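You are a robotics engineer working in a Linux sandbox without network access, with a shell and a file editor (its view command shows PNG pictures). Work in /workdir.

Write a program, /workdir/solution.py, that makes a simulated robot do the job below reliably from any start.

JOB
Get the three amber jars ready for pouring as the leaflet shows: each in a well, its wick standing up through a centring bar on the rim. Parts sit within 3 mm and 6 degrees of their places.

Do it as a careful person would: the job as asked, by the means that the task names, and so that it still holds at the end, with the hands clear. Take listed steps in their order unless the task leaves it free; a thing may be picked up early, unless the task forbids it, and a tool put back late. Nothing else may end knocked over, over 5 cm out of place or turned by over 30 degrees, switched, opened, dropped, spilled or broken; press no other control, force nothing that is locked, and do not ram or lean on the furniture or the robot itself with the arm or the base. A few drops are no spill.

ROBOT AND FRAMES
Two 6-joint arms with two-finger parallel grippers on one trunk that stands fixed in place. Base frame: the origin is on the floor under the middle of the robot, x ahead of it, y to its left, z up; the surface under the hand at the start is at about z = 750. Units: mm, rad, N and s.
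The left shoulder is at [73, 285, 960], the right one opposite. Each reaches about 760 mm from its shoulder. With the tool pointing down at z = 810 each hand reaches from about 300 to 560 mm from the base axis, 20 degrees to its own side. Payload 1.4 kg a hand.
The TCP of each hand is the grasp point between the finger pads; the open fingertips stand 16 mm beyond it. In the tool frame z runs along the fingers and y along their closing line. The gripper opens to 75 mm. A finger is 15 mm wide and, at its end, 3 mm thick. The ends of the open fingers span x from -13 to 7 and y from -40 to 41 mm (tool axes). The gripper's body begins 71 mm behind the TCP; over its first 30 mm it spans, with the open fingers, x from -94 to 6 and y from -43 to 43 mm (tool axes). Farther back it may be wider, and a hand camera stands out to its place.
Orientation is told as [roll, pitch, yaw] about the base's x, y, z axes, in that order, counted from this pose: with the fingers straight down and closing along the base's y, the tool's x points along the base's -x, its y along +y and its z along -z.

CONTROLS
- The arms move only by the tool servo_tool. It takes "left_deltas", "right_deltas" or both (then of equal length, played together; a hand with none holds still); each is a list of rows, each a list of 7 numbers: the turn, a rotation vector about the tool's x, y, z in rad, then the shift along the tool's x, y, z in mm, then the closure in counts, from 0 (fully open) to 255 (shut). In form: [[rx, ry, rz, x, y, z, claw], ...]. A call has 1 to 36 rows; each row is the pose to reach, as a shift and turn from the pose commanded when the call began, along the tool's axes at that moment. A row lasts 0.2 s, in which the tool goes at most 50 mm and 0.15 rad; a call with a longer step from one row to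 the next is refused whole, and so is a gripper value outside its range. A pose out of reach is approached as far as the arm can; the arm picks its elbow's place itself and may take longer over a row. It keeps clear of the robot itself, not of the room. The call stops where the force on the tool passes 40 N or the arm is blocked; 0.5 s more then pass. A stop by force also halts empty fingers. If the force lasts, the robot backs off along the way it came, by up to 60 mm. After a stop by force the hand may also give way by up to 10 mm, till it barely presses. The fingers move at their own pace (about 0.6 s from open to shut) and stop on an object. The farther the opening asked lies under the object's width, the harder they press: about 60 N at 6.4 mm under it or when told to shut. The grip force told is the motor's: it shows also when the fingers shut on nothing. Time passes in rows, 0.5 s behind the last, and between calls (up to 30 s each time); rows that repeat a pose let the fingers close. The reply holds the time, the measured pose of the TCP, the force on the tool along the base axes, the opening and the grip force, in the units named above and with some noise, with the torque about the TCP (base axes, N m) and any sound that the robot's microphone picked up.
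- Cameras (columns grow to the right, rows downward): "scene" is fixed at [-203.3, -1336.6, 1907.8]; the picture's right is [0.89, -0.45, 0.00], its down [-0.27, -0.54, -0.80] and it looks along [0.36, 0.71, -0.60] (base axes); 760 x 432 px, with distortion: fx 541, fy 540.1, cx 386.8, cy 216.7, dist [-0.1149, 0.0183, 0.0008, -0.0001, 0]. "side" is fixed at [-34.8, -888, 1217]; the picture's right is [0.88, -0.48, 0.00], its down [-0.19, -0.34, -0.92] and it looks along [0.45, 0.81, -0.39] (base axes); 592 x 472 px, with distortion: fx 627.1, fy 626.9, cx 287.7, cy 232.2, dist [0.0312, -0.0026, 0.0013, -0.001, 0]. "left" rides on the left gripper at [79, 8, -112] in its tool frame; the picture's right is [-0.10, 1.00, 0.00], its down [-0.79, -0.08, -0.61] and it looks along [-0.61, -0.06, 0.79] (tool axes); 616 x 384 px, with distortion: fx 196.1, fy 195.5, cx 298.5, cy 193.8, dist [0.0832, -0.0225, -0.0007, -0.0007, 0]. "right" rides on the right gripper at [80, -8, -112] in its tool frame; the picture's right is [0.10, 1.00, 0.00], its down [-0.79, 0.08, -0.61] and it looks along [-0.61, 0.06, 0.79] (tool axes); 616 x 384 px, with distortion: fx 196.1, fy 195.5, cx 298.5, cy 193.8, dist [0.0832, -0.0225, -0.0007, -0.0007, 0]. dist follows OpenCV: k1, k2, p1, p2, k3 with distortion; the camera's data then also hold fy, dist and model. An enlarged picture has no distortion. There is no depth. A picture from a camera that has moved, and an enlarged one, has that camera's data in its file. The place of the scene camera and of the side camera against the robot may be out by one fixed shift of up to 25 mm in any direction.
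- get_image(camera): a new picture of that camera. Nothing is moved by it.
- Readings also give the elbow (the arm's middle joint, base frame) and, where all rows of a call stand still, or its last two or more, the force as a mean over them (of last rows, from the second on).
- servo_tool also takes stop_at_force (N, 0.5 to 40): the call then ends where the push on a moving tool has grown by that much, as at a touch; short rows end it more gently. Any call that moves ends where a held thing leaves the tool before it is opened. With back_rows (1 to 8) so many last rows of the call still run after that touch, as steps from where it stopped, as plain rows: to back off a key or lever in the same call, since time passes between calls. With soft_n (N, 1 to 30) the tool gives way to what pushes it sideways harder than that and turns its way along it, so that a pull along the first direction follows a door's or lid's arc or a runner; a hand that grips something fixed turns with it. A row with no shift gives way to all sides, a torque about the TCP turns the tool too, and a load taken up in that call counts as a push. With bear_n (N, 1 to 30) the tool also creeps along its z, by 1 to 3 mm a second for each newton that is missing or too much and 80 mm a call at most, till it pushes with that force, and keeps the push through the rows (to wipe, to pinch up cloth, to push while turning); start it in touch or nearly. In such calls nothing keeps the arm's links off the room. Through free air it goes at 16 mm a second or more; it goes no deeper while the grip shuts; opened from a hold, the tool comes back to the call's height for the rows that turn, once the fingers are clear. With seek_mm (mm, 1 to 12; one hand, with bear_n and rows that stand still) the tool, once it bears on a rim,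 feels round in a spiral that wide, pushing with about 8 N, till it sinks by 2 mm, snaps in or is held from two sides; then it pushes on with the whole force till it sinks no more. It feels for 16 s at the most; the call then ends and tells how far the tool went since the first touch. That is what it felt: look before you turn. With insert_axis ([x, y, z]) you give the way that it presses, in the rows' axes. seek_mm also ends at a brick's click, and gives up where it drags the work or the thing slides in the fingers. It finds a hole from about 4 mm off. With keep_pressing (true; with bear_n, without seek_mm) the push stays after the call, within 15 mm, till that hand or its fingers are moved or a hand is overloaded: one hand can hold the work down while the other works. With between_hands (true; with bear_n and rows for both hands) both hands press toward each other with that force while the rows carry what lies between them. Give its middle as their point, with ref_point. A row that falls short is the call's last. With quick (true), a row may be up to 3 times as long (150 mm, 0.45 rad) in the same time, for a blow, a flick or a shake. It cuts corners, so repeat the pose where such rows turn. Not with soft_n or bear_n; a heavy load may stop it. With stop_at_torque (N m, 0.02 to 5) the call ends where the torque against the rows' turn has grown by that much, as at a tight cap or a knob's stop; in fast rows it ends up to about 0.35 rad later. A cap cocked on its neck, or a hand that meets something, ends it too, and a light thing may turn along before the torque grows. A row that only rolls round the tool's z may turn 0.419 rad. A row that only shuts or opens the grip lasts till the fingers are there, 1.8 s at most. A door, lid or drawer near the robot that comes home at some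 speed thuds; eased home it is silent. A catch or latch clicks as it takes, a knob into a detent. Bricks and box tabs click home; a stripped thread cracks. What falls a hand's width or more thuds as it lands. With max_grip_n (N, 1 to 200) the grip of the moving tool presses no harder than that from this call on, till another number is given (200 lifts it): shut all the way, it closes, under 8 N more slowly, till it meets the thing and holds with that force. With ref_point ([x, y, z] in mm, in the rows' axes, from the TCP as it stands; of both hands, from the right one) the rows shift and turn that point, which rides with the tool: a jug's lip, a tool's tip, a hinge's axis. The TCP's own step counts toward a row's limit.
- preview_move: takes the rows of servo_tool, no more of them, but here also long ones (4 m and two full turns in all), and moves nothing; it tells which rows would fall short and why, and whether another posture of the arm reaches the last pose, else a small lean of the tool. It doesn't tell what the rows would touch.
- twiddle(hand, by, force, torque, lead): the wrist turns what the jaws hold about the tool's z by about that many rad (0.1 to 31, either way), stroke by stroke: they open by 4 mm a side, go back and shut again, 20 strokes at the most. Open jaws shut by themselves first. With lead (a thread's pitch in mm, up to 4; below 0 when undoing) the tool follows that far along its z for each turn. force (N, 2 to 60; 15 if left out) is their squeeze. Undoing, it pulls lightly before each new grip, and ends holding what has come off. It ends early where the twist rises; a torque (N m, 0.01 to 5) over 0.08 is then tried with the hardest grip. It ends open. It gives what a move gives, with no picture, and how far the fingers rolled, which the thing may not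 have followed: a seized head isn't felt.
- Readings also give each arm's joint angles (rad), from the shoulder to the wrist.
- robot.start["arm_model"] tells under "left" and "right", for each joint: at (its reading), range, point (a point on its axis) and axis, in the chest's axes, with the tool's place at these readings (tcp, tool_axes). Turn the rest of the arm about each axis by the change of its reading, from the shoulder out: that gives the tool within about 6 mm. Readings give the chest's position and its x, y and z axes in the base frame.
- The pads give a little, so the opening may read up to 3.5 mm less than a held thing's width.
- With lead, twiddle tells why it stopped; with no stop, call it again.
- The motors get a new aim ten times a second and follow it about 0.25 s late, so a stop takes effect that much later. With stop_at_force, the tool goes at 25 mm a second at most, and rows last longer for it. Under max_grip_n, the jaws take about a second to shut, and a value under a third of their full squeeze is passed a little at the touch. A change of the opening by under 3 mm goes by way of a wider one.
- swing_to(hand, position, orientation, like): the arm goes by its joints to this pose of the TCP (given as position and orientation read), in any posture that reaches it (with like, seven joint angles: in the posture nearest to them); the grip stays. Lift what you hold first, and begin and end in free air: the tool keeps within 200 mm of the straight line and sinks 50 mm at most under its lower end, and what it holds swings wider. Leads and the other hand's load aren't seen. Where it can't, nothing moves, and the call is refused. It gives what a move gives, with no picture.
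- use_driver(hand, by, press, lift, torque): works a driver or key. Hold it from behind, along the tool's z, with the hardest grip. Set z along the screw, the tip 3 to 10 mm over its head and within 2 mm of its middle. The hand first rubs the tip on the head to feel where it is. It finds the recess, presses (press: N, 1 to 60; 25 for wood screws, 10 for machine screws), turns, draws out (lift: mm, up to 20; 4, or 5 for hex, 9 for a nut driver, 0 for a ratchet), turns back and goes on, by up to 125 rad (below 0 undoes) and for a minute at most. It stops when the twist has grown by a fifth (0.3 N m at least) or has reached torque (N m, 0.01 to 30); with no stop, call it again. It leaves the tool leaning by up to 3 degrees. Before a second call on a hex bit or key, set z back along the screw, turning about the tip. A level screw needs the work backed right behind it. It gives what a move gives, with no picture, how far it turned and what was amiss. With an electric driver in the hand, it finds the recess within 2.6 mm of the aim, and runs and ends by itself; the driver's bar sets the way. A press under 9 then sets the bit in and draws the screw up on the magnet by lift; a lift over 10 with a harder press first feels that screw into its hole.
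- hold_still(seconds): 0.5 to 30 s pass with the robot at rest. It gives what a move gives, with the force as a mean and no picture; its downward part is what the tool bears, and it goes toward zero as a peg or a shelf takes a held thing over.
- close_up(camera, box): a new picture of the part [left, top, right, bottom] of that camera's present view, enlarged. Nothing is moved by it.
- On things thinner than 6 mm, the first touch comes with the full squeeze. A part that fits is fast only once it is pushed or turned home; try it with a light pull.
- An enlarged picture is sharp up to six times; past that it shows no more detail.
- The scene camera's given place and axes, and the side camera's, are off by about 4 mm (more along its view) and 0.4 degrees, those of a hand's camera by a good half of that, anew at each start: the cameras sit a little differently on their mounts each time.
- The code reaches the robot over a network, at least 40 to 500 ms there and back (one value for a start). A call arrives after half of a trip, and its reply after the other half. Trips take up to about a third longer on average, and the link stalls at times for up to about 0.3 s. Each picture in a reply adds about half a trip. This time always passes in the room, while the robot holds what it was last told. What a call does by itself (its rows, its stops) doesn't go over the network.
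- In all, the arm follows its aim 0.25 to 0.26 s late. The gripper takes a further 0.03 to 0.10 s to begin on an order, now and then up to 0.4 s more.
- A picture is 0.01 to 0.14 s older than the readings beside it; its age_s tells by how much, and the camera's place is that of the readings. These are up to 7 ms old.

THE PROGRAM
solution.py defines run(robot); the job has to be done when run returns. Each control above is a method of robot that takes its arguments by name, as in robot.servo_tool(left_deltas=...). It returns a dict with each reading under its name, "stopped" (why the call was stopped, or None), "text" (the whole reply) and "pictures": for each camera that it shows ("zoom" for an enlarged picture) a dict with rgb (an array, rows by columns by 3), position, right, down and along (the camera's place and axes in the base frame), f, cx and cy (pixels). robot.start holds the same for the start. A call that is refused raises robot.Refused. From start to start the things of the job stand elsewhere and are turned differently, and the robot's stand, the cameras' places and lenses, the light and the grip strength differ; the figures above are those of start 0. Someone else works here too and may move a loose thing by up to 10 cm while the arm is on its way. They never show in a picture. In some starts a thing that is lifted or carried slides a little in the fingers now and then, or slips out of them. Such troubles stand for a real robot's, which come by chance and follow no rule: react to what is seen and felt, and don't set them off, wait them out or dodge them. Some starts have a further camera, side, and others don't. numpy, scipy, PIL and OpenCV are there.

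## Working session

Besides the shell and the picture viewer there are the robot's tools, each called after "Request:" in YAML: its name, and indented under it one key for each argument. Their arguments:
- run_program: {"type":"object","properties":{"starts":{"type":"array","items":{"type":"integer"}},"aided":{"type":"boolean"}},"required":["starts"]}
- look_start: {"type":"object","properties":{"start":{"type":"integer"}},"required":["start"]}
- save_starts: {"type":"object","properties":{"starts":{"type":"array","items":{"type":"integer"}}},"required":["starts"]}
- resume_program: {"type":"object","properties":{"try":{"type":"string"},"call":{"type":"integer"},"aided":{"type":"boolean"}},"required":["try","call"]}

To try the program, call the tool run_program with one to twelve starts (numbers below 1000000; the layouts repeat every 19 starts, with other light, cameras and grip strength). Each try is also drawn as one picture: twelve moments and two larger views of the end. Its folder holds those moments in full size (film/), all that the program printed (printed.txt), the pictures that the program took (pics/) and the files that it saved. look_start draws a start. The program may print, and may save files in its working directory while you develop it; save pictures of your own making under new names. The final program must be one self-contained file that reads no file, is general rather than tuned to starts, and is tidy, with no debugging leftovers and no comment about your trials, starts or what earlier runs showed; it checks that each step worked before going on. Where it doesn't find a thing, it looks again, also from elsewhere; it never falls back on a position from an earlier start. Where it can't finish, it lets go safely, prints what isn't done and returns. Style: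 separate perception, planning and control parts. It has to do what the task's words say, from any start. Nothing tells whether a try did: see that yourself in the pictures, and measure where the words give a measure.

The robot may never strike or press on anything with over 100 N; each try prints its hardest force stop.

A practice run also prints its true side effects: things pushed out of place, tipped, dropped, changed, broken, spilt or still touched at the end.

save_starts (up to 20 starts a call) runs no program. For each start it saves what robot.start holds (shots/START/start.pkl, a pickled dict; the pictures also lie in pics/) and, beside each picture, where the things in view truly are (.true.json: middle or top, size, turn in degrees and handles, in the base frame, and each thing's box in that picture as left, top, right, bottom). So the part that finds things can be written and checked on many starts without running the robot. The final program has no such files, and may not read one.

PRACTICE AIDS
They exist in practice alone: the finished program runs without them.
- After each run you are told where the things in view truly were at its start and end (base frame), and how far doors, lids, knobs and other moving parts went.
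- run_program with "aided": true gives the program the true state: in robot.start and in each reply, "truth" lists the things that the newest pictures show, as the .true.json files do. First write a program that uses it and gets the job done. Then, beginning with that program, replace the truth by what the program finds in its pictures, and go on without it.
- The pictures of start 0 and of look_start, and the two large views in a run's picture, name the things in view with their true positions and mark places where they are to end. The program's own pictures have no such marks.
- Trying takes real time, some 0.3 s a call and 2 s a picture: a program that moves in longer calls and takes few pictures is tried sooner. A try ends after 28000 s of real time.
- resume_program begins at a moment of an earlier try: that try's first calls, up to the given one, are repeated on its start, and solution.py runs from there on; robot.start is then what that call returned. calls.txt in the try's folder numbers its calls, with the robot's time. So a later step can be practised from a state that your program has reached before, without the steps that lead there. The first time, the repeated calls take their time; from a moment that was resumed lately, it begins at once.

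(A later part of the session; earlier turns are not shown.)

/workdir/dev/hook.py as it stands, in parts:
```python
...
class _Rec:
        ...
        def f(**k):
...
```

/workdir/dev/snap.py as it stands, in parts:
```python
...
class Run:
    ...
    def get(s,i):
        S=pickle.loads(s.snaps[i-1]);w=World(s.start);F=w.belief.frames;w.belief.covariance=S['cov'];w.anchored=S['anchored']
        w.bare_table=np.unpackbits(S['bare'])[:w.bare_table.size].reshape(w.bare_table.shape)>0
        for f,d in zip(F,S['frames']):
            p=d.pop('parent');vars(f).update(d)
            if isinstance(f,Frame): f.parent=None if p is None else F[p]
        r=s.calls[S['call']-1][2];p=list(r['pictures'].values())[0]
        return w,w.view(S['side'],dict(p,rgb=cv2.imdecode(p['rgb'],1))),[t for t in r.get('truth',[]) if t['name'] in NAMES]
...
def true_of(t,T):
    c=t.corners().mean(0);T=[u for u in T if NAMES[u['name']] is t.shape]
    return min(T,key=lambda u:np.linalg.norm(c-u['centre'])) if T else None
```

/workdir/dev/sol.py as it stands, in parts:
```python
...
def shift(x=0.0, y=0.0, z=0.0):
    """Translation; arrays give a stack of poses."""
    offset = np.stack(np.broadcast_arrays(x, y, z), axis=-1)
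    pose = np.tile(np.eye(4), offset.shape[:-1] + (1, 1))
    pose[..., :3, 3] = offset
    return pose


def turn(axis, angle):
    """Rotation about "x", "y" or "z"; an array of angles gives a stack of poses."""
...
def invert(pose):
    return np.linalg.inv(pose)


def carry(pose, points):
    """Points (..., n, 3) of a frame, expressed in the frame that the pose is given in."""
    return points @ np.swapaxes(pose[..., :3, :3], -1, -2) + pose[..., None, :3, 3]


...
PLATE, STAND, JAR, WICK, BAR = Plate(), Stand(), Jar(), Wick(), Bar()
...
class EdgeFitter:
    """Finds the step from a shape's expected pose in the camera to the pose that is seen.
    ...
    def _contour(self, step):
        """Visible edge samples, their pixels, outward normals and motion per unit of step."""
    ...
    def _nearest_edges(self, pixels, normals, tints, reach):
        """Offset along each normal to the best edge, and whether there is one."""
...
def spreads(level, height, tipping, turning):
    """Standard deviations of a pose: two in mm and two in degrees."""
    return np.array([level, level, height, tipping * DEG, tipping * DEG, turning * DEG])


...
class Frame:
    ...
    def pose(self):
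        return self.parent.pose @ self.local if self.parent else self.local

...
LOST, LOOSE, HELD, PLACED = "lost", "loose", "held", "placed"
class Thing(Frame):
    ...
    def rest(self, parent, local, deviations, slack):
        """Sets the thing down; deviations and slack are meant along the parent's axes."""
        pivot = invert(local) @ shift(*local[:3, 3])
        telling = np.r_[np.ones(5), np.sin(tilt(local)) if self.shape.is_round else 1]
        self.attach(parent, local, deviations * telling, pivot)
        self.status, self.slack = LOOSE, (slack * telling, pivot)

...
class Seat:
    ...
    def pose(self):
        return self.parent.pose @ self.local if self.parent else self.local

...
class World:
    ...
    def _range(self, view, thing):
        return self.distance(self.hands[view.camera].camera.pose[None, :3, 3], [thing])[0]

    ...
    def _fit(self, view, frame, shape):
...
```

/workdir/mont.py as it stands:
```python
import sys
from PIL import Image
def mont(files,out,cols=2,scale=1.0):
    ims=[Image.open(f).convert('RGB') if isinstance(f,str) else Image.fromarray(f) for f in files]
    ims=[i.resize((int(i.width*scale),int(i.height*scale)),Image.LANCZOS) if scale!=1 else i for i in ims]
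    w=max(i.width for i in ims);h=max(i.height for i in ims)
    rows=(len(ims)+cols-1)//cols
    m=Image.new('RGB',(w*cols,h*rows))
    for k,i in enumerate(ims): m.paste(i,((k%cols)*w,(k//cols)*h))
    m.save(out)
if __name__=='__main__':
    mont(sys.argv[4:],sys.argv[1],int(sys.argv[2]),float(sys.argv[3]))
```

```bash
cd /workdir && awk '($1>=120&&$1<=126)' runs/012_start25/log.txt | cut -c1-150;  awk '($1>=288&&$1<=324)' runs/012_start20/log.txt | cut -c1-170; grep -E "PLACED|PICK" runs/012_start20/log.txt | awk '$1>230' | cut -c1-170 | head -16; n=$(awk '($1>=295&&$2~/^pic/){print substr($2,4); exit}' runs/012_start20/log.txt); python mont.py pics/a.png 3 1 runs/012_start25/ov05{2,3}.jpg $(for i in 0 1 2 5; do printf "runs/012_start20/ov%03d.jpg " $((n+i)); done)
```

```text
121         pic50 f196 plate:100~2.9 stand:96 bar1:100
122         pic51 f557 stand:84/98~1.7 bar1:100 wick1:100 wick2:98
123   310     slide (0.8,-3.7,-18.2) miss (0.4,0.1,2.2) q [-1  0 -9 10 -2 -1]
124   312     slide (-0.4,-0.1,-27.2) miss (0.3,0.2,2.1) q [-1 -2 -5  6 -3  0]
125         pic52 f552 stand:93~1.8 bar1:77/77 wick1:100 wick2:100
126   316     slide (-0.6,-1.6,-8.3) miss (-0.3,1.0,1.5) q [ 1 -4  1  2 -4 -1]
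289   726     settle (1.2,2.1,-25.1) miss (0.5,0.8,2.1) q [  1   6 -19  13   3   0]
290         pic111 f548 plate:100 jar1:100 jar2:95 bar0:90 bar2:94~2.1 wick2:100
291   732     slide (0.2,1.2,-42.2) miss (1.2,-0.5,2.0) q [-2 -5  4 -4  0  1]
292         pic112 f548 plate:100 jar1:98 jar2:97 bar0:95 bar2:100~3.1 wick2:96
294   737     slide (0.0,0.0,50.0) miss (-1.4,-1.6,-7.0) q [-1  4 16 -8 -3 -4]
295         pic113 f557 plate:100 jar1:91 jar2:94 bar0:73/95~6.6 bar2:100 wick2:70/91~2.1
295   737   PLACED bar0 2.19 (5.0,-0.2,-4.3,-1.2,-1.9,-9.5) est(522.2,37.8,815.9) true[515.0, 38.0, 820.0] tilt 0 z[814.0, 826.0] yaw 171.0
295   737 PICK bar0 right (522.3,37.6,809.9) tilt 2 cost 3.5 lean 30 q [0.7 0.9 1.1 0.5 1.6 0. ] open 64
298         pic114 f196 plate:100~1.1
299         pic115 f557 plate:100 jar1:78/43 jar2:100 bar0:95~5.2 bar2:100 wick2:81/94~1.5
300   746     slide (-0.7,-1.3,-11.3) miss (-1.2,0.7,2.0) q [ 4  0 -8 11  7  3]
301   749     slide (1.2,-0.7,-27.0) miss (-0.4,-0.6,0.0) q [1 0 0 3 6 1]
302         pic116 f550 plate:100 jar1:93 jar2:100 bar0:78/96~1.9 wick2:96~1.7
304   761     settle (1.4,2.2,-0.9) miss (-0.9,-0.6,-1.2) q [ 1 -1  6 -2  2 -1]
305         pic117 f553 plate:100~2.4 jar1:88 jar2:100 bar0:93 wick2:93
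307   772     settle (-0.8,2.6,1.2) miss (-0.7,-0.9,-1.0) q [-1  0  4  1 -1 -2]
308         pic118 f553 plate:100 jar1:90 jar2:100 bar0:94 wick2:93
309   775     slide (0.6,0.6,-5.9) miss (0.3,-0.6,2.1) q [-1 -5  2  1 -2 -2]
310   777     shut 49.9
311   778 TROUBLE the fingers have missed the centring bar
312   780     slide (0.0,0.0,41.4) miss (-0.9,1.1,-3.9) q [ 2  6  3 -5  0  0]
312   780 PICK bar0 right (519.1,39.0,812.3) tilt 3 cost 3.1 lean 30 q [0.7 0.9 1.1 0.6 1.6 0. ] open 64
314         pic119 f196 plate:100
315         pic120 f557 plate:100 jar1:98 jar2:95 bar0:47/96~2.4 bar2:100 wick2:91
316   786     slide (2.5,2.6,-15.3) miss (-1.5,-0.2,-4.1) q [ 1  5  5 -2 -1  4]
317   788     slide (1.5,0.2,-20.9) miss (-0.7,0.5,0.4) q [  1   4 -10  11   0   4]
318         pic121 f550 plate:100 jar1:83/91 jar2:94 bar0:97~2.8 wick2:100
320   800     settle (-0.4,-2.3,1.2) miss (-0.5,-0.2,1.2) q [ 0 -3  1  2 -1 -2]
321         pic122 f554 plate:100 jar1:89 jar2:94 bar0:96 wick2:100
322   803     slide (0.3,0.8,-7.0) miss (-2.0,-1.2,1.6) q [ 1 -8  7  6  2 -1]
323   805     shut 29.8
324   806 TROUBLE the fingers have missed the centring bar
248   626   PLACED bar2 0.29 (-0.6,-0.6,-0.2,-0.0,0.0,0.0) est(516.2,-50.1,820.0) true[514.0, -50.0, 820.0] tilt 0 z[814.0, 826.0] yaw 0.0
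248   626 PICK bar0 right (479.3,-222.8,750.1) tilt 0 cost 1.0 lean 20 q [0.2 0.6 1.9 0.3 1.7 0.4] open 44
271   678   PLACED bar0 1.37 (2.7,2.5,-1.9,-6.6,-3.1,-0.9) est(519.9,-134.8,818.3) true[514.0, -135.0, 822.0] tilt 7 z[814.0, 830.0] yaw 179.0
271   678 PICK bar0 right (520.2,-135.5,812.3) tilt 7 cost 3.1 lean 35 q [ 0.3  0.6  1.8  0.2  1.4 -0.4] open 64
295   737   PLACED bar0 2.19 (5.0,-0.2,-4.3,-1.2,-1.9,-9.5) est(522.2,37.8,815.9) true[515.0, 38.0, 820.0] tilt 0 z[814.0, 826.0] yaw 171.0
295   737 PICK bar0 right (522.3,37.6,809.9) tilt 2 cost 3.5 lean 30 q [0.7 0.9 1.1 0.5 1.6 0. ] open 64
312   780 PICK bar0 right (519.1,39.0,812.3) tilt 3 cost 3.1 lean 30 q [0.7 0.9 1.1 0.6 1.6 0. ] open 64
325   808 PICK bar0 right (518.9,39.5,813.1) tilt 3 cost 3.1 lean 30 q [ 0.7  0.9  1.   0.6  1.6 -0. ] open 64
335   825 PICK bar0 right (515.8,43.4,813.5) tilt 2 cost 2.1 lean 35 q [0.7 0.9 1.1 0.5 1.9 0.5] open 44
346   849 PICK bar0 right (515.5,42.7,814.2) tilt 2 cost 3.0 lean 50 q [0.8 0.8 1.5 0.  2.1 0.4] open 44
374   924   PLACED bar0 1.34 (3.5,0.9,-1.7,0.0,0.5,1.2) est(521.4,-137.4,818.9) true[516.0, -137.0, 820.0] tilt 0 z[814.0, 826.0] yaw -179.0
374   924 PICK bar0 right (521.5,-137.4,812.9) tilt 1 cost 3.3 lean 40 q [ 0.3  0.5  1.9 -0.   1.4 -0.2] open 57
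388   957 PICK bar0 right (522.7,-134.0,812.0) tilt 2 cost 3.1 lean 40 q [ 0.3  0.5  1.9 -0.   1.5 -0.2] open 57
397   977 PICK bar0 right (519.7,-136.2,813.2) tilt 2 cost 3.2 lean 35 q [ 0.3  0.6  1.8  0.2  1.3 -0.4] open 64
411  1011 PICK bar0 right (514.3,-131.8,813.8) tilt 5 cost 1.4 lean 35 q [ 0.4  0.5  1.8  0.1  1.6 -0. ] open 44
419  1030 PICK bar1 left (394.0,-95.3,750.1) tilt 0 cost 0.9 lean 25 q [0.9 0.9 1.4 0.4 1.6 0.2] open 44
```

View /workdir/pics/a.png

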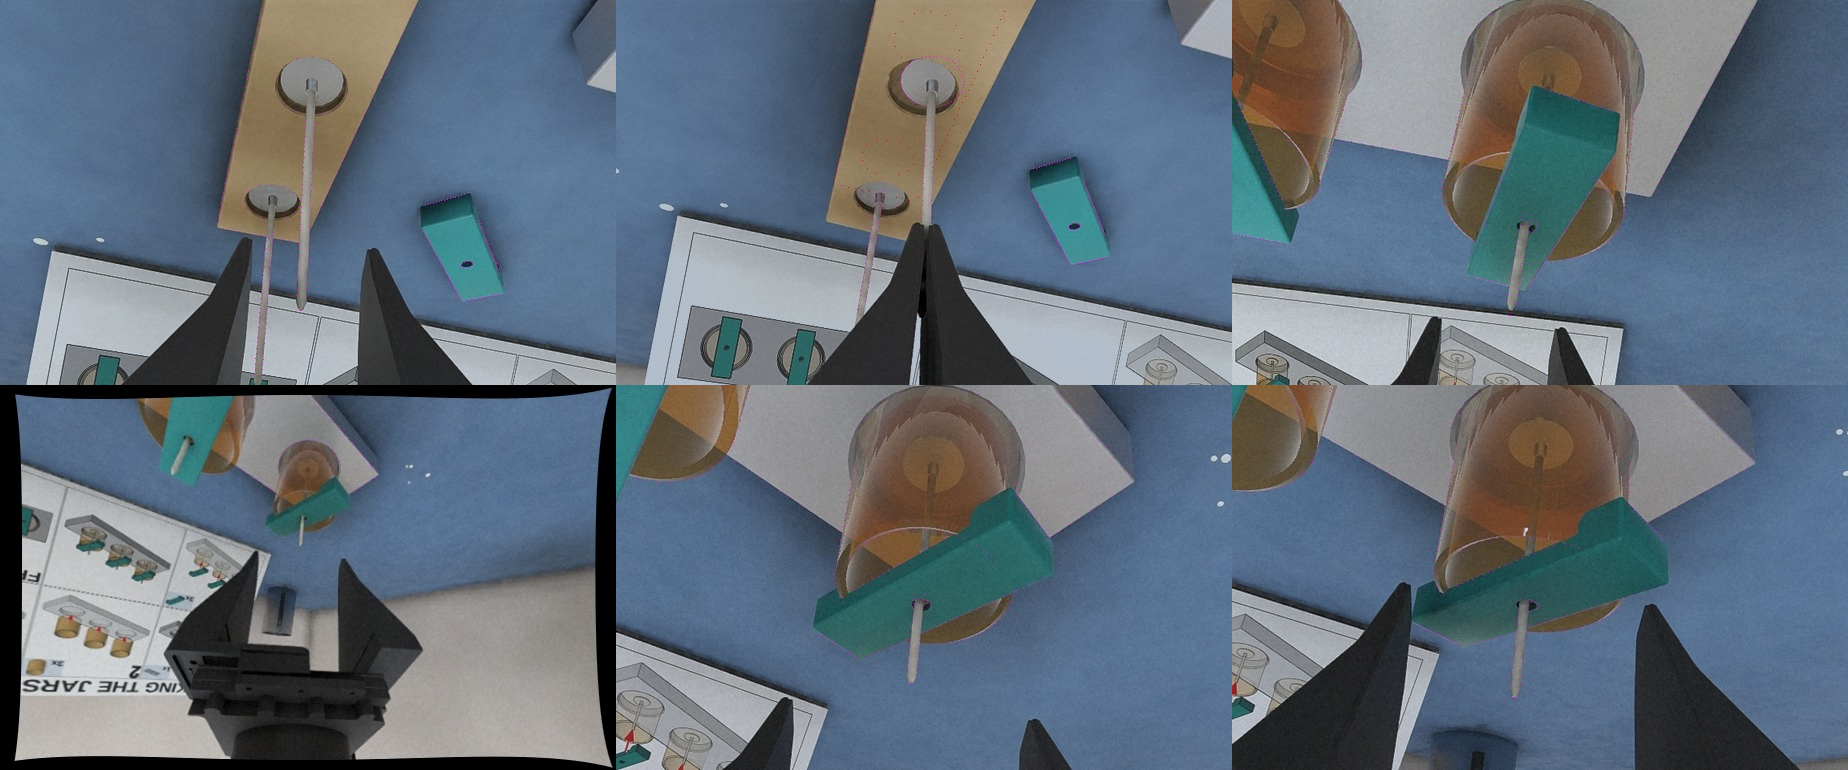

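```bash
cd /workdir && awk '($1>=259&&$1<=271)||($1>=281&&$1<=289)' runs/012_start20/log.txt | cut -c1-150; grep -h "PLACED bar" runs/012_start{0,22,27,31,32,35}/log.txt | cut -c12-150; cd dev; cat > x.py <<'E'
from snap import *
import collections
out=collections.defaultdict(list)
for name in('012_start0','012_start22','012_start31','012_start32'):
    R=Run(name)
    for i in range(R.n-42,R.n+1,2):
        w,v,T=R.get(i)
        if v.focal<400: continue
        for b in w.bars:
            if b.status==LOST or w._range(v,b)>200: continue
            if b.status==PLACED: b.rest(b.parent,shift(z=52)@turn('z',np.pi/2),spreads(2,.01,.01,2),np.zeros(6));b.status=PLACED
            import sol;keep=[];o=EdgeFitter.fit;EdgeFitter.fit=lambda s:(keep.append(s),o(s))[1];f=w._fit(v,b,BAR);EdgeFitter.fit=o
            if not f or f.support<.6: continue
            s=keep[0];e,p,n,m=s._contour(f.step);off,fo=s._nearest_edges(p,n,e.tints,4.);mm=off*carry(s.pose,e.points)[:,2]/v.focal;eye=invert(s.pose)[:3,3]
            g=np.where(np.hypot(*e.points[:,:2].T)<4,np.where(e.points[:,:2]@eye[:2]>0,'holeN','holeF'),np.where(abs(e.tangents[:,1])>.5,np.where(e.points[:,2]<5,'endN','endF'),np.where(e.points[:,2]<9,'sideN','sideF')))
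            for k in set(g):
                if (fo&(g==k)).sum()>3: out[b.status,str(k)].append(np.median(mm[fo&(g==k)]))
            out[b.status,'dz'].append(f.step[2])
for k in sorted(out): print(k,len(out[k]),'%.2f +- %.2f'%(np.mean(out[k]),np.std(out[k])))
E
python x.py; cd ..; python mont.py pics/a.png 3 1 runs/012_start20/ov{101,102,103,107,108,112}.jpg
```

```text
259         pic99 f552 plate:100 stand:88 jar0:95 bar0:94
259   646   held (0.2,0.1,0.2) est(477.0,-222.2,780.5) true[473.0, -222.0, 781.0] tilt 1 z[774.0, 787.0] yaw 169.0
259   646 PLACE bar0 on jar0 (0.0,0.0,52.0)
261         pic100 f196 plate:100 stand:99
262         pic101 f519 plate:100 stand:100 jar0:83/81 jar2:96 bar0:93 bar2:97 wick0:100 wick1:100
263   655     slide (3.8,1.0,-7.8) miss (-0.4,-0.1,1.5) q [ -1 -10  11  -8  -1   3]
265   667     settle (0.4,0.1,-31.5) miss (-0.5,0.6,0.2) q [ 3 -3  5 -3  3  1]
266         pic102 f549 plate:100 jar0:90 jar2:94 bar0:93 bar2:93 wick0:100 wick1:96
267   672     slide (-0.0,0.2,-40.4) miss (0.4,1.1,-0.1) q [ 1  3 -5  1 -2  1]
268         pic103 f549 plate:100 jar0:98 jar2:91 bar0:93 bar2:89 wick0:100
270   678     slide (0.0,0.0,50.0) miss (-0.5,-0.1,-3.5) q [ 0 10 -5  4  0  0]
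271         pic104 f559 plate:100 jar0:84/82 jar2:97 bar0:80/93~4.1 bar2:95 wick0!:37/36 wick1:100
271   678   PLACED bar0 1.37 (2.7,2.5,-1.9,-6.6,-3.1,-0.9) est(519.9,-134.8,818.3) true[514.0, -135.0, 822.0] tilt 7 z[814.0, 830.0] yaw 179.0
271   678 PICK bar0 right (520.2,-135.5,812.3) tilt 7 cost 3.1 lean 35 q [ 0.3  0.6  1.8  0.2  1.4 -0.4] open 64
281   700     slide (0.0,0.0,80.0) miss (-2.5,0.3,-4.8) q [ 1  3 12 -6 -4 -2]
282         pic108 f553 plate:100~1.4 jar0:100 jar1:96 jar2:86/85 bar0:17/100~6.9 bar2:96~1.0 wick0:96~3.9 wick1:96 wick2:97
282   700   held (-2.4,-1.3,6.0) est(512.2,-128.8,900.1) true[508.0, -131.0, 902.0] tilt 6 z[892.0, 912.0] yaw -136.0
282   700 PLACE bar0 on jar1 (0.0,0.0,52.0)
284         pic109 f196 plate:100~3.7 stand:98~1.1
285         pic110 f462 plate:100 jar1:98 jar2:97 bar0:100 bar2:66/100~5.1 wick1:94 wick2:100
286   709     slide (0.2,0.9,-6.5) miss (-1.2,-2.1,-4.9) q [ -1  -3  22 -10  -1   0]
289   726     settle (1.2,2.1,-25.1) miss (0.5,0.8,2.1) q [  1   6 -19  13   3   0]
 PLACED bar0 0.26 (0.4,0.7,-0.1,-0.0,-0.1,-0.0) est(413.4,-100.6,820.2) true[414.0, -101.0, 820.0] tilt 0 z[814.0, 826.0] yaw 0.0
 PLACED bar1 0.17 (0.4,0.2,-0.1,-0.0,-0.0,0.1) est(414.8,-188.4,820.0) true[415.0, -189.0, 820.0] tilt 0 z[814.0, 826.0] yaw 0.0
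 PLACED bar2 0.31 (0.3,0.8,-0.2,-0.0,-0.2,-1.1) est(413.7,-12.1,820.3) true[414.0, -12.0, 820.0] tilt 0 z[814.0, 826.0] yaw 179.0
 PLACED bar1 0.40 (1.1,0.4,-0.2,-0.0,-0.1,0.1) est(515.2,-191.3,820.0) true[514.0, -189.0, 820.0] tilt 0 z[814.0, 826.0] yaw -180.0
 PLACED bar0 0.26 (0.6,0.5,-0.2,0.0,-0.1,-0.1) est(514.6,-103.1,819.9) true[514.0, -101.0, 820.0] tilt 0 z[814.0, 826.0] yaw 180.0
 PLACED bar2 0.24 (0.1,-0.7,-0.2,0.0,0.0,0.3) est(513.8,-14.4,819.9) true[514.0, -12.0, 820.0] tilt 0 z[814.0, 826.0] yaw 0.0
 PLACED bar2 0.62 (-0.6,-1.7,-0.1,0.0,0.0,-0.2) est(471.2,257.8,820.1) true[471.0, 257.0, 820.0] tilt 0 z[814.0, 826.0] yaw 45.0
 PLACED bar1 0.24 (-0.7,0.1,-0.2,0.0,0.2,0.1) est(406.8,320.6,820.1) true[407.0, 320.0, 820.0] tilt 0 z[814.0, 826.0] yaw 45.0
 PLACED bar0 0.49 (1.5,0.0,0.1,0.0,-0.0,0.2) est(481.1,99.9,756.1) true[480.0, 99.0, 756.0] tilt 0 z[750.0, 762.0] yaw 40.0
 PLACED bar0 0.19 (-0.1,0.5,-0.2,0.0,0.1,0.1) est(531.7,196.8,820.5) true[532.0, 196.0, 820.0] tilt 0 z[814.0, 826.0] yaw 45.0
 PLACED bar1 0.35 (-0.8,0.6,-0.2,-0.0,0.0,0.3) est(567.4,-84.4,820.1) true[564.0, -86.0, 820.0] tilt 0 z[814.0, 826.0] yaw -180.0
 PLACED bar2 0.29 (0.2,0.8,-0.2,-0.0,0.1,-0.5) est(566.2,2.3,820.1) true[564.0, 0.0, 820.0] tilt 0 z[814.0, 826.0] yaw 179.0
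 PLACED bar0 0.20 (0.1,0.6,0.1,-0.0,0.0,0.1) est(401.7,21.5,756.1) true[399.0, 21.0, 756.0] tilt 0 z[750.0, 762.0] yaw 39.0
 PLACED bar0 0.35 (-0.5,-0.9,-0.2,0.0,0.1,-0.2) est(565.3,89.6,820.2) true[564.0, 88.0, 820.0] tilt 0 z[814.0, 826.0] yaw 0.0
 PLACED bar1 0.15 (-0.3,-0.3,-0.2,0.0,0.1,0.2) est(466.4,-51.1,820.1) true[466.0, -50.0, 820.0] tilt 0 z[814.0, 826.0] yaw 0.0
 PLACED bar2 0.49 (-0.0,-1.5,-0.1,0.0,0.1,0.0) est(465.9,-141.5,820.1) true[465.0, -140.0, 820.0] tilt 0 z[814.0, 826.0] yaw 180.0
 PLACED bar0 0.21 (-0.5,0.4,-0.2,-0.0,-0.1,-0.3) est(464.3,37.5,820.3) true[464.0, 39.0, 820.0] tilt 0 z[814.0, 826.0] yaw 180.0
 PLACED bar0 0.33 (0.2,0.9,-0.2,-0.0,-0.0,0.0) est(563.1,-88.6,820.2) true[564.0, -89.0, 820.0] tilt 0 z[814.0, 826.0] yaw -180.0
 PLACED bar1 0.22 (-0.5,-0.2,-0.3,0.0,-0.1,0.4) est(566.4,0.8,819.9) true[566.0, 0.0, 820.0] tilt 0 z[814.0, 826.0] yaw 1.0
 PLACED bar2 0.15 (-0.1,-0.4,0.0,0.0,0.0,-0.3) est(402.2,20.6,756.0) true[401.0, 20.0, 756.0] tilt 0 z[750.0, 762.0] yaw -140.0
 PLACED bar2 0.36 (-1.0,0.4,-0.1,-0.0,0.1,0.2) est(440.5,21.9,755.9) true[439.0, 23.0, 756.0] tilt 0 z[750.0, 762.0] yaw 140.0
 PLACED bar2 0.21 (0.6,0.2,-0.2,-0.0,-0.2,-0.1) est(563.2,88.1,820.0) true[564.0, 88.0, 820.0] tilt 0 z[814.0, 826.0] yaw 180.0
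('held', 'dz') 25 -0.12 +- 0.14
('held', 'endF') 25 -0.04 +- 0.12
('held', 'endN') 25 -0.04 +- 0.04
('held', 'holeF') 20 0.04 +- 0.05
('held', 'holeN') 13 -0.24 +- 0.23
('held', 'sideF') 25 -0.11 +- 0.07
('loose', 'dz') 26 -0.40 +- 0.48
('loose', 'endF') 25 -0.05 +- 0.10
('loose', 'endN') 23 -0.02 +- 0.09
('loose', 'holeF') 17 -0.08 +- 0.10
('loose', 'holeN') 20 -0.02 +- 0.07
('loose', 'sideF') 26 -0.08 +- 0.11
('loose', 'sideN') 7 -0.33 +- 0.30
('placed', 'dz') 21 -0.39 +- 0.42
('placed', 'endF') 21 -0.10 +- 0.09
('placed', 'endN') 2 -0.19 +- 0.01
('placed', 'holeF') 1 -0.23 +- 0.00
('placed', 'holeN') 8 0.25 +- 0.12
('placed', 'sideF') 12 -0.27 +- 0.13
('placed', 'sideN') 19 -0.16 +- 0.16
```

View /workdir/pics/a.png

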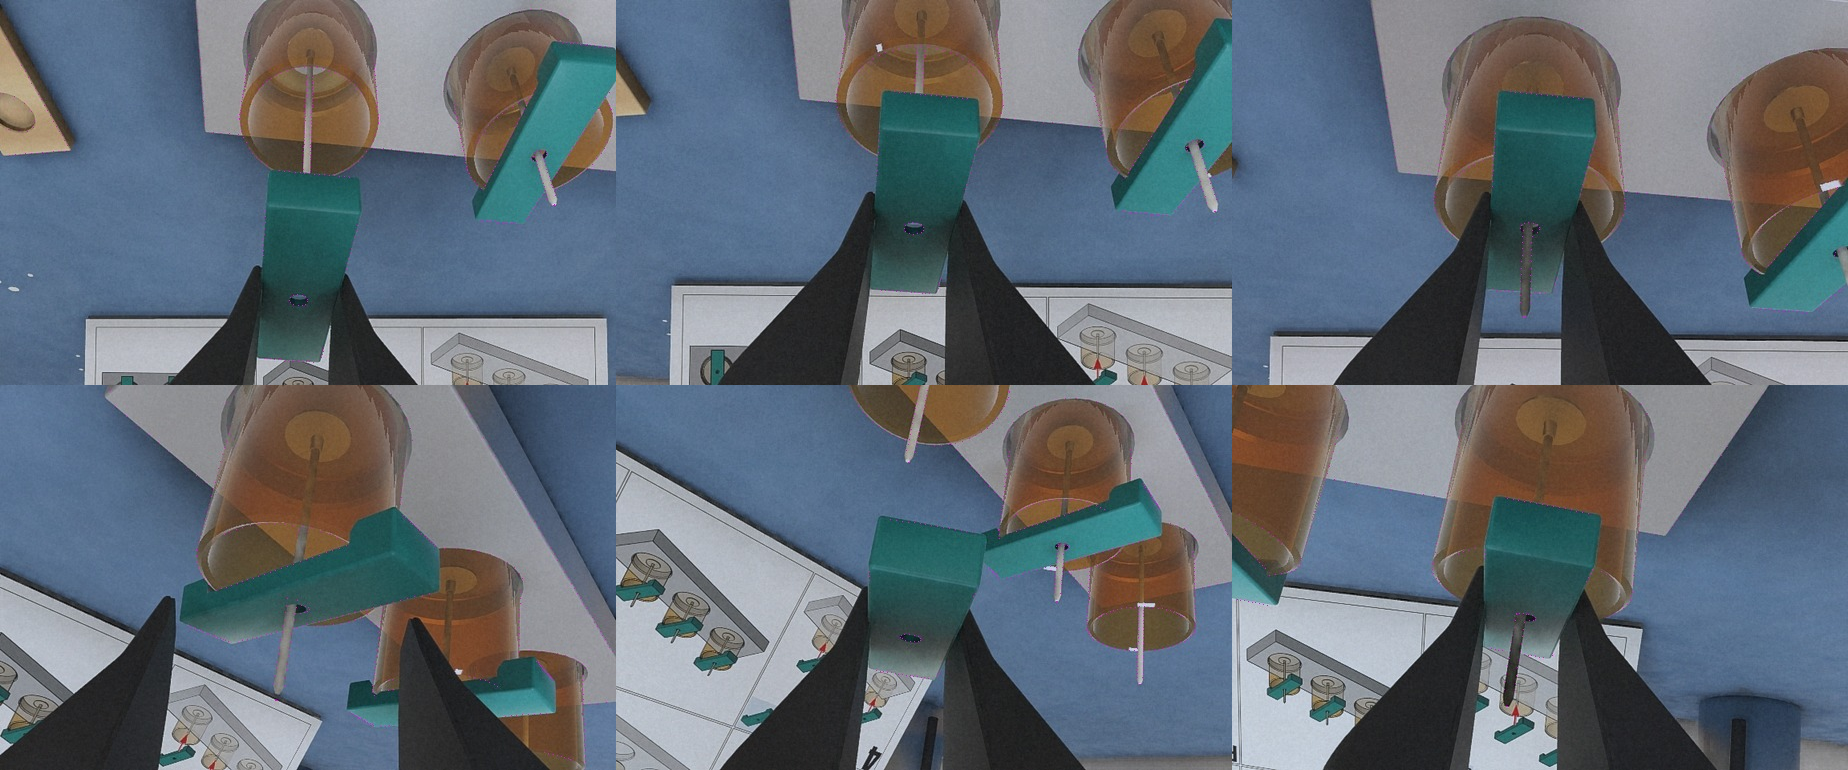

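```bash
cd /workdir/dev; cat > x.py <<'E'
from snap import *
R=Run('012_start20')
for i,j in((102,0),(103,0),(104,0),(111,1),(112,1),(113,1)):
    w,v,T=R.get(i);print(i,[(lambda u:(u['centre'],u['tilt'],u['yaw']))(true_of(t,T)) for t in(w.bars[0],w.jars[j],w.wicks[2*j])])
R=Run('012_start25')
for i in(51,52,53):
    w,v,T=R.get(i);print(i,[(lambda u:(u['centre'],u['tilt'],u['yaw']))(true_of(t,T)) for t in(w.wicks[1],w.stand)],w.hands['right'].pose[:3,3])
for i in (124,125,126,127): print(R.calls[i][2].get('right_position'),R.calls[i][2].get('right_orientation'))
E
python x.py; cd ..; grep -B2 -A1 TROUBLE runs/012_start{22,27,31,35}/log.txt -h | cut -c1-190; grep -h "PLACED wick" runs/012_start{0,22,27,31,32,35}/log.txt | cut -c12-120
```

```text
102 [([514.0, -138.0, 861.0], 0, 180.0), ([515.0, -138.0, 791.0], 0, 101.0), ([515.0, -138.0, 810.0], 0, -52.0)]
103 [([514.0, -137.0, 820.0], 0, 180.0), ([514.0, -138.0, 791.0], 0, 101.0), ([515.0, -138.0, 810.0], 0, -52.0)]
104 [([514.0, -135.0, 822.0], 7, 179.0), ([514.0, -137.0, 791.0], 0, 101.0), ([515.0, -136.0, 811.0], 2, -52.0)]
111 [([513.0, 37.0, 863.0], 1, 180.0), ([515.0, 38.0, 791.0], 0, -173.0), ([514.0, 37.0, 810.0], 0, -32.0)]
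112 [([514.0, 38.0, 823.0], 1, 180.0), ([514.0, 38.0, 791.0], 0, -173.0), ([513.0, 37.0, 811.0], 0, -32.0)]
113 [([515.0, 38.0, 820.0], 0, 171.0), ([516.0, 38.0, 791.0], 0, 177.0), ([516.0, 37.0, 810.0], 0, -47.0)]
51 [([542.0, -255.0, 797.0], 0, -90.0), ([542.0, -255.0, 755.0], 0, -90.0)] [ 543.1 -248.6  876.9]
52 [([542.0, -255.0, 797.0], 0, -90.0), ([542.0, -255.0, 755.0], 0, -90.0)] [ 544.2 -252.2  835.7]
53 [([537.0, -254.0, 820.0], 0, -92.0), ([538.0, -257.0, 778.0], 4, -91.0)] [ 540.4 -252.3  851.4]
None None
[539.0, -254.9, 827.7] [0.006, -0.413, 0.176]
[539.0, -255.4, 828.0] [0.006, -0.413, 0.176]
[535.9, -255.8, 850.1] [0.008, -0.4, 0.175]
 54   127 PLACE jar2 on plate (88.0,0.0,12.0)
 56         pic24 f196 plate:99~2.6 stand:95 jar0!:37/36 bar0:85/76~1.1 bar1:100
 56   135 TROUBLE the jar has been moved
 57   138     slide (0.0,0.0,40.0) miss (-0.2,0.6,-1.4) q [ 0  0  5 -3  1  0]
--
178   390 PLACE bar2 on jar1 (0.0,0.0,52.0)
180         pic74 f196 plate:99~2.6 stand:100~1.5 bar1!:31/59 bar1!:28/30
180   397 TROUBLE the centring bar has been moved
180   397 PLACE bar2 on jar1 (0.0,0.0,52.0)
--
 30    71 PLACE jar2 on plate (-88.0,0.0,12.0)
 32         pic15 f196 plate:97~3.1 stand:100 jar0:94 jar1!:0 bar1:92 bar2:100
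 32    78 TROUBLE the jar has been moved
 33    81     slide (0.0,0.0,38.7) miss (-1.5,0.4,-3.1) q [ 0  1 10 -4 -2  0]
--
 61   150 PLACE jar1 on plate (0.0,0.0,12.0)
 63         pic27 f196 plate:99~2.5 jar0!:10/35
 63   157 TROUBLE the jar has been moved
 64   160     slide (0.0,0.0,35.2) miss (-1.2,-0.4,-6.5) q [ 1 10  2 -1  4  1]
--
281         pic111 f196 plate:97~6.5 stand:97~3.0
282         pic112 f489 plate:100 jar1:84/86 jar2:91 bar1:97 bar2:100 wick0:100 wick2:86/23
282   688 TROUBLE a wick no longer stands in the middle of its jar
282   688 PLACE bar2 on table (441.0,21.0,750.0)
 PLACED wick2 0.28 (-0.8,-0.1,-0.0,-0.0,-0.0,0.0) est(414.0,-12.5,810.9) true[415.0, -12.0, 810.0] tilt 0 z[7
 PLACED wick1 0.40 (-1.2,0.3,-0.0,0.0,-0.1,-0.0) est(413.3,-101.5,810.7) true[414.0, -101.0, 810.0] tilt 0 z[
 PLACED wick0 0.24 (0.7,-0.1,0.0,0.1,-0.2,-0.0) est(415.3,-188.0,810.5) true[415.0, -188.0, 810.0] tilt 0 z[7
 PLACED wick1 0.12 (-0.4,0.1,0.0,-0.0,-0.0,0.0) est(516.1,-190.5,810.8) true[515.0, -189.0, 810.0] tilt 0 z[7
 PLACED wick0 0.45 (-0.7,1.2,-0.0,-0.1,-0.1,0.0) est(514.2,-103.1,810.6) true[513.0, -101.0, 810.0] tilt 0 z[
 PLACED wick2 0.45 (-0.6,1.2,-0.1,-0.0,-0.1,0.0) est(513.7,-15.3,810.7) true[513.0, -13.0, 810.0] tilt 0 z[76
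 PLACED wick0 0.03 (-0.1,0.1,0.0,0.0,0.0,0.0) est(471.2,259.2,810.5) true[470.0, 259.0, 810.0] tilt 0 z[769.0
 PLACED wick1 0.02 (0.0,-0.1,0.0,-0.0,-0.0,0.0) est(408.1,321.1,810.3) true[407.0, 321.0, 810.0] tilt 0 z[769
 PLACED wick2 0.47 (0.3,1.4,0.1,-0.1,0.0,0.0) est(534.8,197.7,810.9) true[534.0, 197.0, 810.0] tilt 0 z[769.0
 PLACED wick1 0.29 (0.1,-0.9,-0.0,0.0,0.1,0.0) est(566.9,-84.5,810.8) true[564.0, -87.0, 810.0] tilt 0 z[769.
 PLACED wick2 0.52 (1.1,-1.2,-0.1,0.0,0.1,0.0) est(564.3,1.2,810.8) true[563.0, -2.0, 810.0] tilt 0 z[769.0, 
 PLACED wick0 0.32 (0.9,0.1,0.0,-0.1,-0.0,0.0) est(565.8,90.2,810.8) true[565.0, 88.0, 810.0] tilt 0 z[769.0,
 PLACED wick0 0.30 (0.8,-0.5,-0.0,-0.0,0.1,0.0) est(466.6,-140.4,810.6) true[464.0, -140.0, 810.0] tilt 0 z[7
 PLACED wick1 0.22 (0.7,-0.2,-0.0,-0.0,0.1,0.0) est(467.3,-51.1,810.8) true[466.0, -50.0, 810.0] tilt 0 z[769
 PLACED wick2 0.12 (0.3,0.1,0.0,-0.0,0.0,0.0) est(465.7,37.3,810.9) true[465.0, 38.0, 810.0] tilt 0 z[769.0, 
 PLACED wick1 0.52 (-1.0,1.2,-0.1,-0.1,-0.1,0.0) est(561.8,-89.2,810.7) true[563.0, -89.0, 810.0] tilt 0 z[76
 PLACED wick2 0.13 (-0.3,-0.2,0.0,0.0,-0.1,0.0) est(564.5,-0.8,810.7) true[565.0, 0.0, 810.0] tilt 0 z[769.0,
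 PLACED wick0 0.47 (-1.3,0.5,0.0,0.0,0.0,0.0) est(563.0,86.9,810.8) true[568.0, 86.0, 810.0] tilt 0 z[769.0, 
 PLACED wick0 0.35 (0.8,0.7,-0.0,0.0,0.1,0.0) est(563.8,89.1,810.7) true[564.0, 89.0, 810.0] tilt 0 z[769.0, 
```

```bash
cd /workdir/dev; cat > x.py <<'E'
from snap import *
R=Run('012_start20')
for i in (244,246,247,267,269,270,291,293,294):
    n,k,r=R.calls[i-1];print(i,r['t'],r['right_position'],r['right_orientation'],r['right_opening'],r['right_grasp_force'],r['right_contact_force'],k['right_deltas'][-1][6])
ims=[]
for n,i in(('22',24),('27',74),('31',15),('31',27),('35',112)): ims.append(f'../runs/012_start{n}/ov{i:03d}.jpg')
mont(ims+['../runs/012_start20/ov104.jpg'],'../pics/a.png',3,1)
E
python x.py; cd ..; awk '($1>=316&&$1<=326)' runs/012_start35/log.txt | cut -c1-150 | head -0; n=$(grep -n "true.568.0, 86.0" runs/012_start35/log.txt | head -1 | cut -d: -f1); sed -n "$((n-7)),${n}p" runs/012_start35/log.txt | cut -c1-150
```

```text
244 620.6 [510.3, -42.9, 839.9] [0.035, -0.474, -0.019] 21.1 51.0 [-1.7, -0.8, 1.5] 255.0
246 622.6 [510.4, -42.9, 839.9] [0.035, -0.474, -0.021] 30.1 0.0 [-0.6, -0.3, 0.2] 153.0
247 626.1 [508.9, -43.3, 885.1] [0.032, -0.471, -0.017] 30.1 0.1 [2.8, 0.8, 1.1] 153.0
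267 672.0 [512.3, -131.7, 838.0] [0.032, -0.389, -0.018] 21.1 51.4 [0.4, -0.4, 1.1] 255.0
269 674.1 [512.3, -132.1, 837.9] [0.03, -0.389, -0.018] 30.1 0.1 [1.6, 0.4, 0.3] 153.0
270 677.5 [511.7, -132.2, 884.3] [0.026, -0.38, -0.016] 30.1 0.1 [0.0, -0.9, -0.7] 153.0
291 731.7 [514.2, 46.7, 837.2] [-0.054, -0.642, 0.01] 21.4 51.0 [2.8, 1.7, 0.0] 255.0
293 733.7 [513.1, 46.3, 837.4] [-0.058, -0.639, 0.014] 30.4 0.0 [-3.6, -2.4, -0.4] 153.0
294 737.2 [511.5, 44.5, 880.3] [-0.068, -0.628, 0.023] 30.4 0.0 [1.3, 0.7, 0.0] 153.0
171         pic70 f547 plate:96~4.0 jar1:98 jar2:93 wick0:100 wick2:84~1.7
172   408     settle (-0.1,2.1,-1.5) miss (-0.1,0.4,-0.3) q [ 0  0  2 -3  1 -2]
173         pic71 f547 plate:97~2.4 jar1:98 jar2:88 wick0:87/100~5.2 wick2:84
174   411     slide (0.4,-0.1,-7.8) miss (-0.1,0.2,0.1) q [-1 -1 -3  7 -3  1]
175         pic72 f532 plate:90~2.2 jar1:83/84 jar2:92 wick2:61/85~2.1
177   416     slide (0.0,0.0,50.0) miss (-0.6,0.6,-4.2) q [-1  7  4 -6 -1  0]
178         pic73 f510 plate:100~1.5 jar1:89 jar2:92 wick0:89~1.4 wick2:83/85~1.1
178   416   PLACED wick0 0.47 (-1.3,0.5,0.0,0.0,0.0,0.0) est(563.0,86.9,810.8) true[568.0, 86.0, 810.0] tilt 0 z[769.0, 852.0] yaw -20.0
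```

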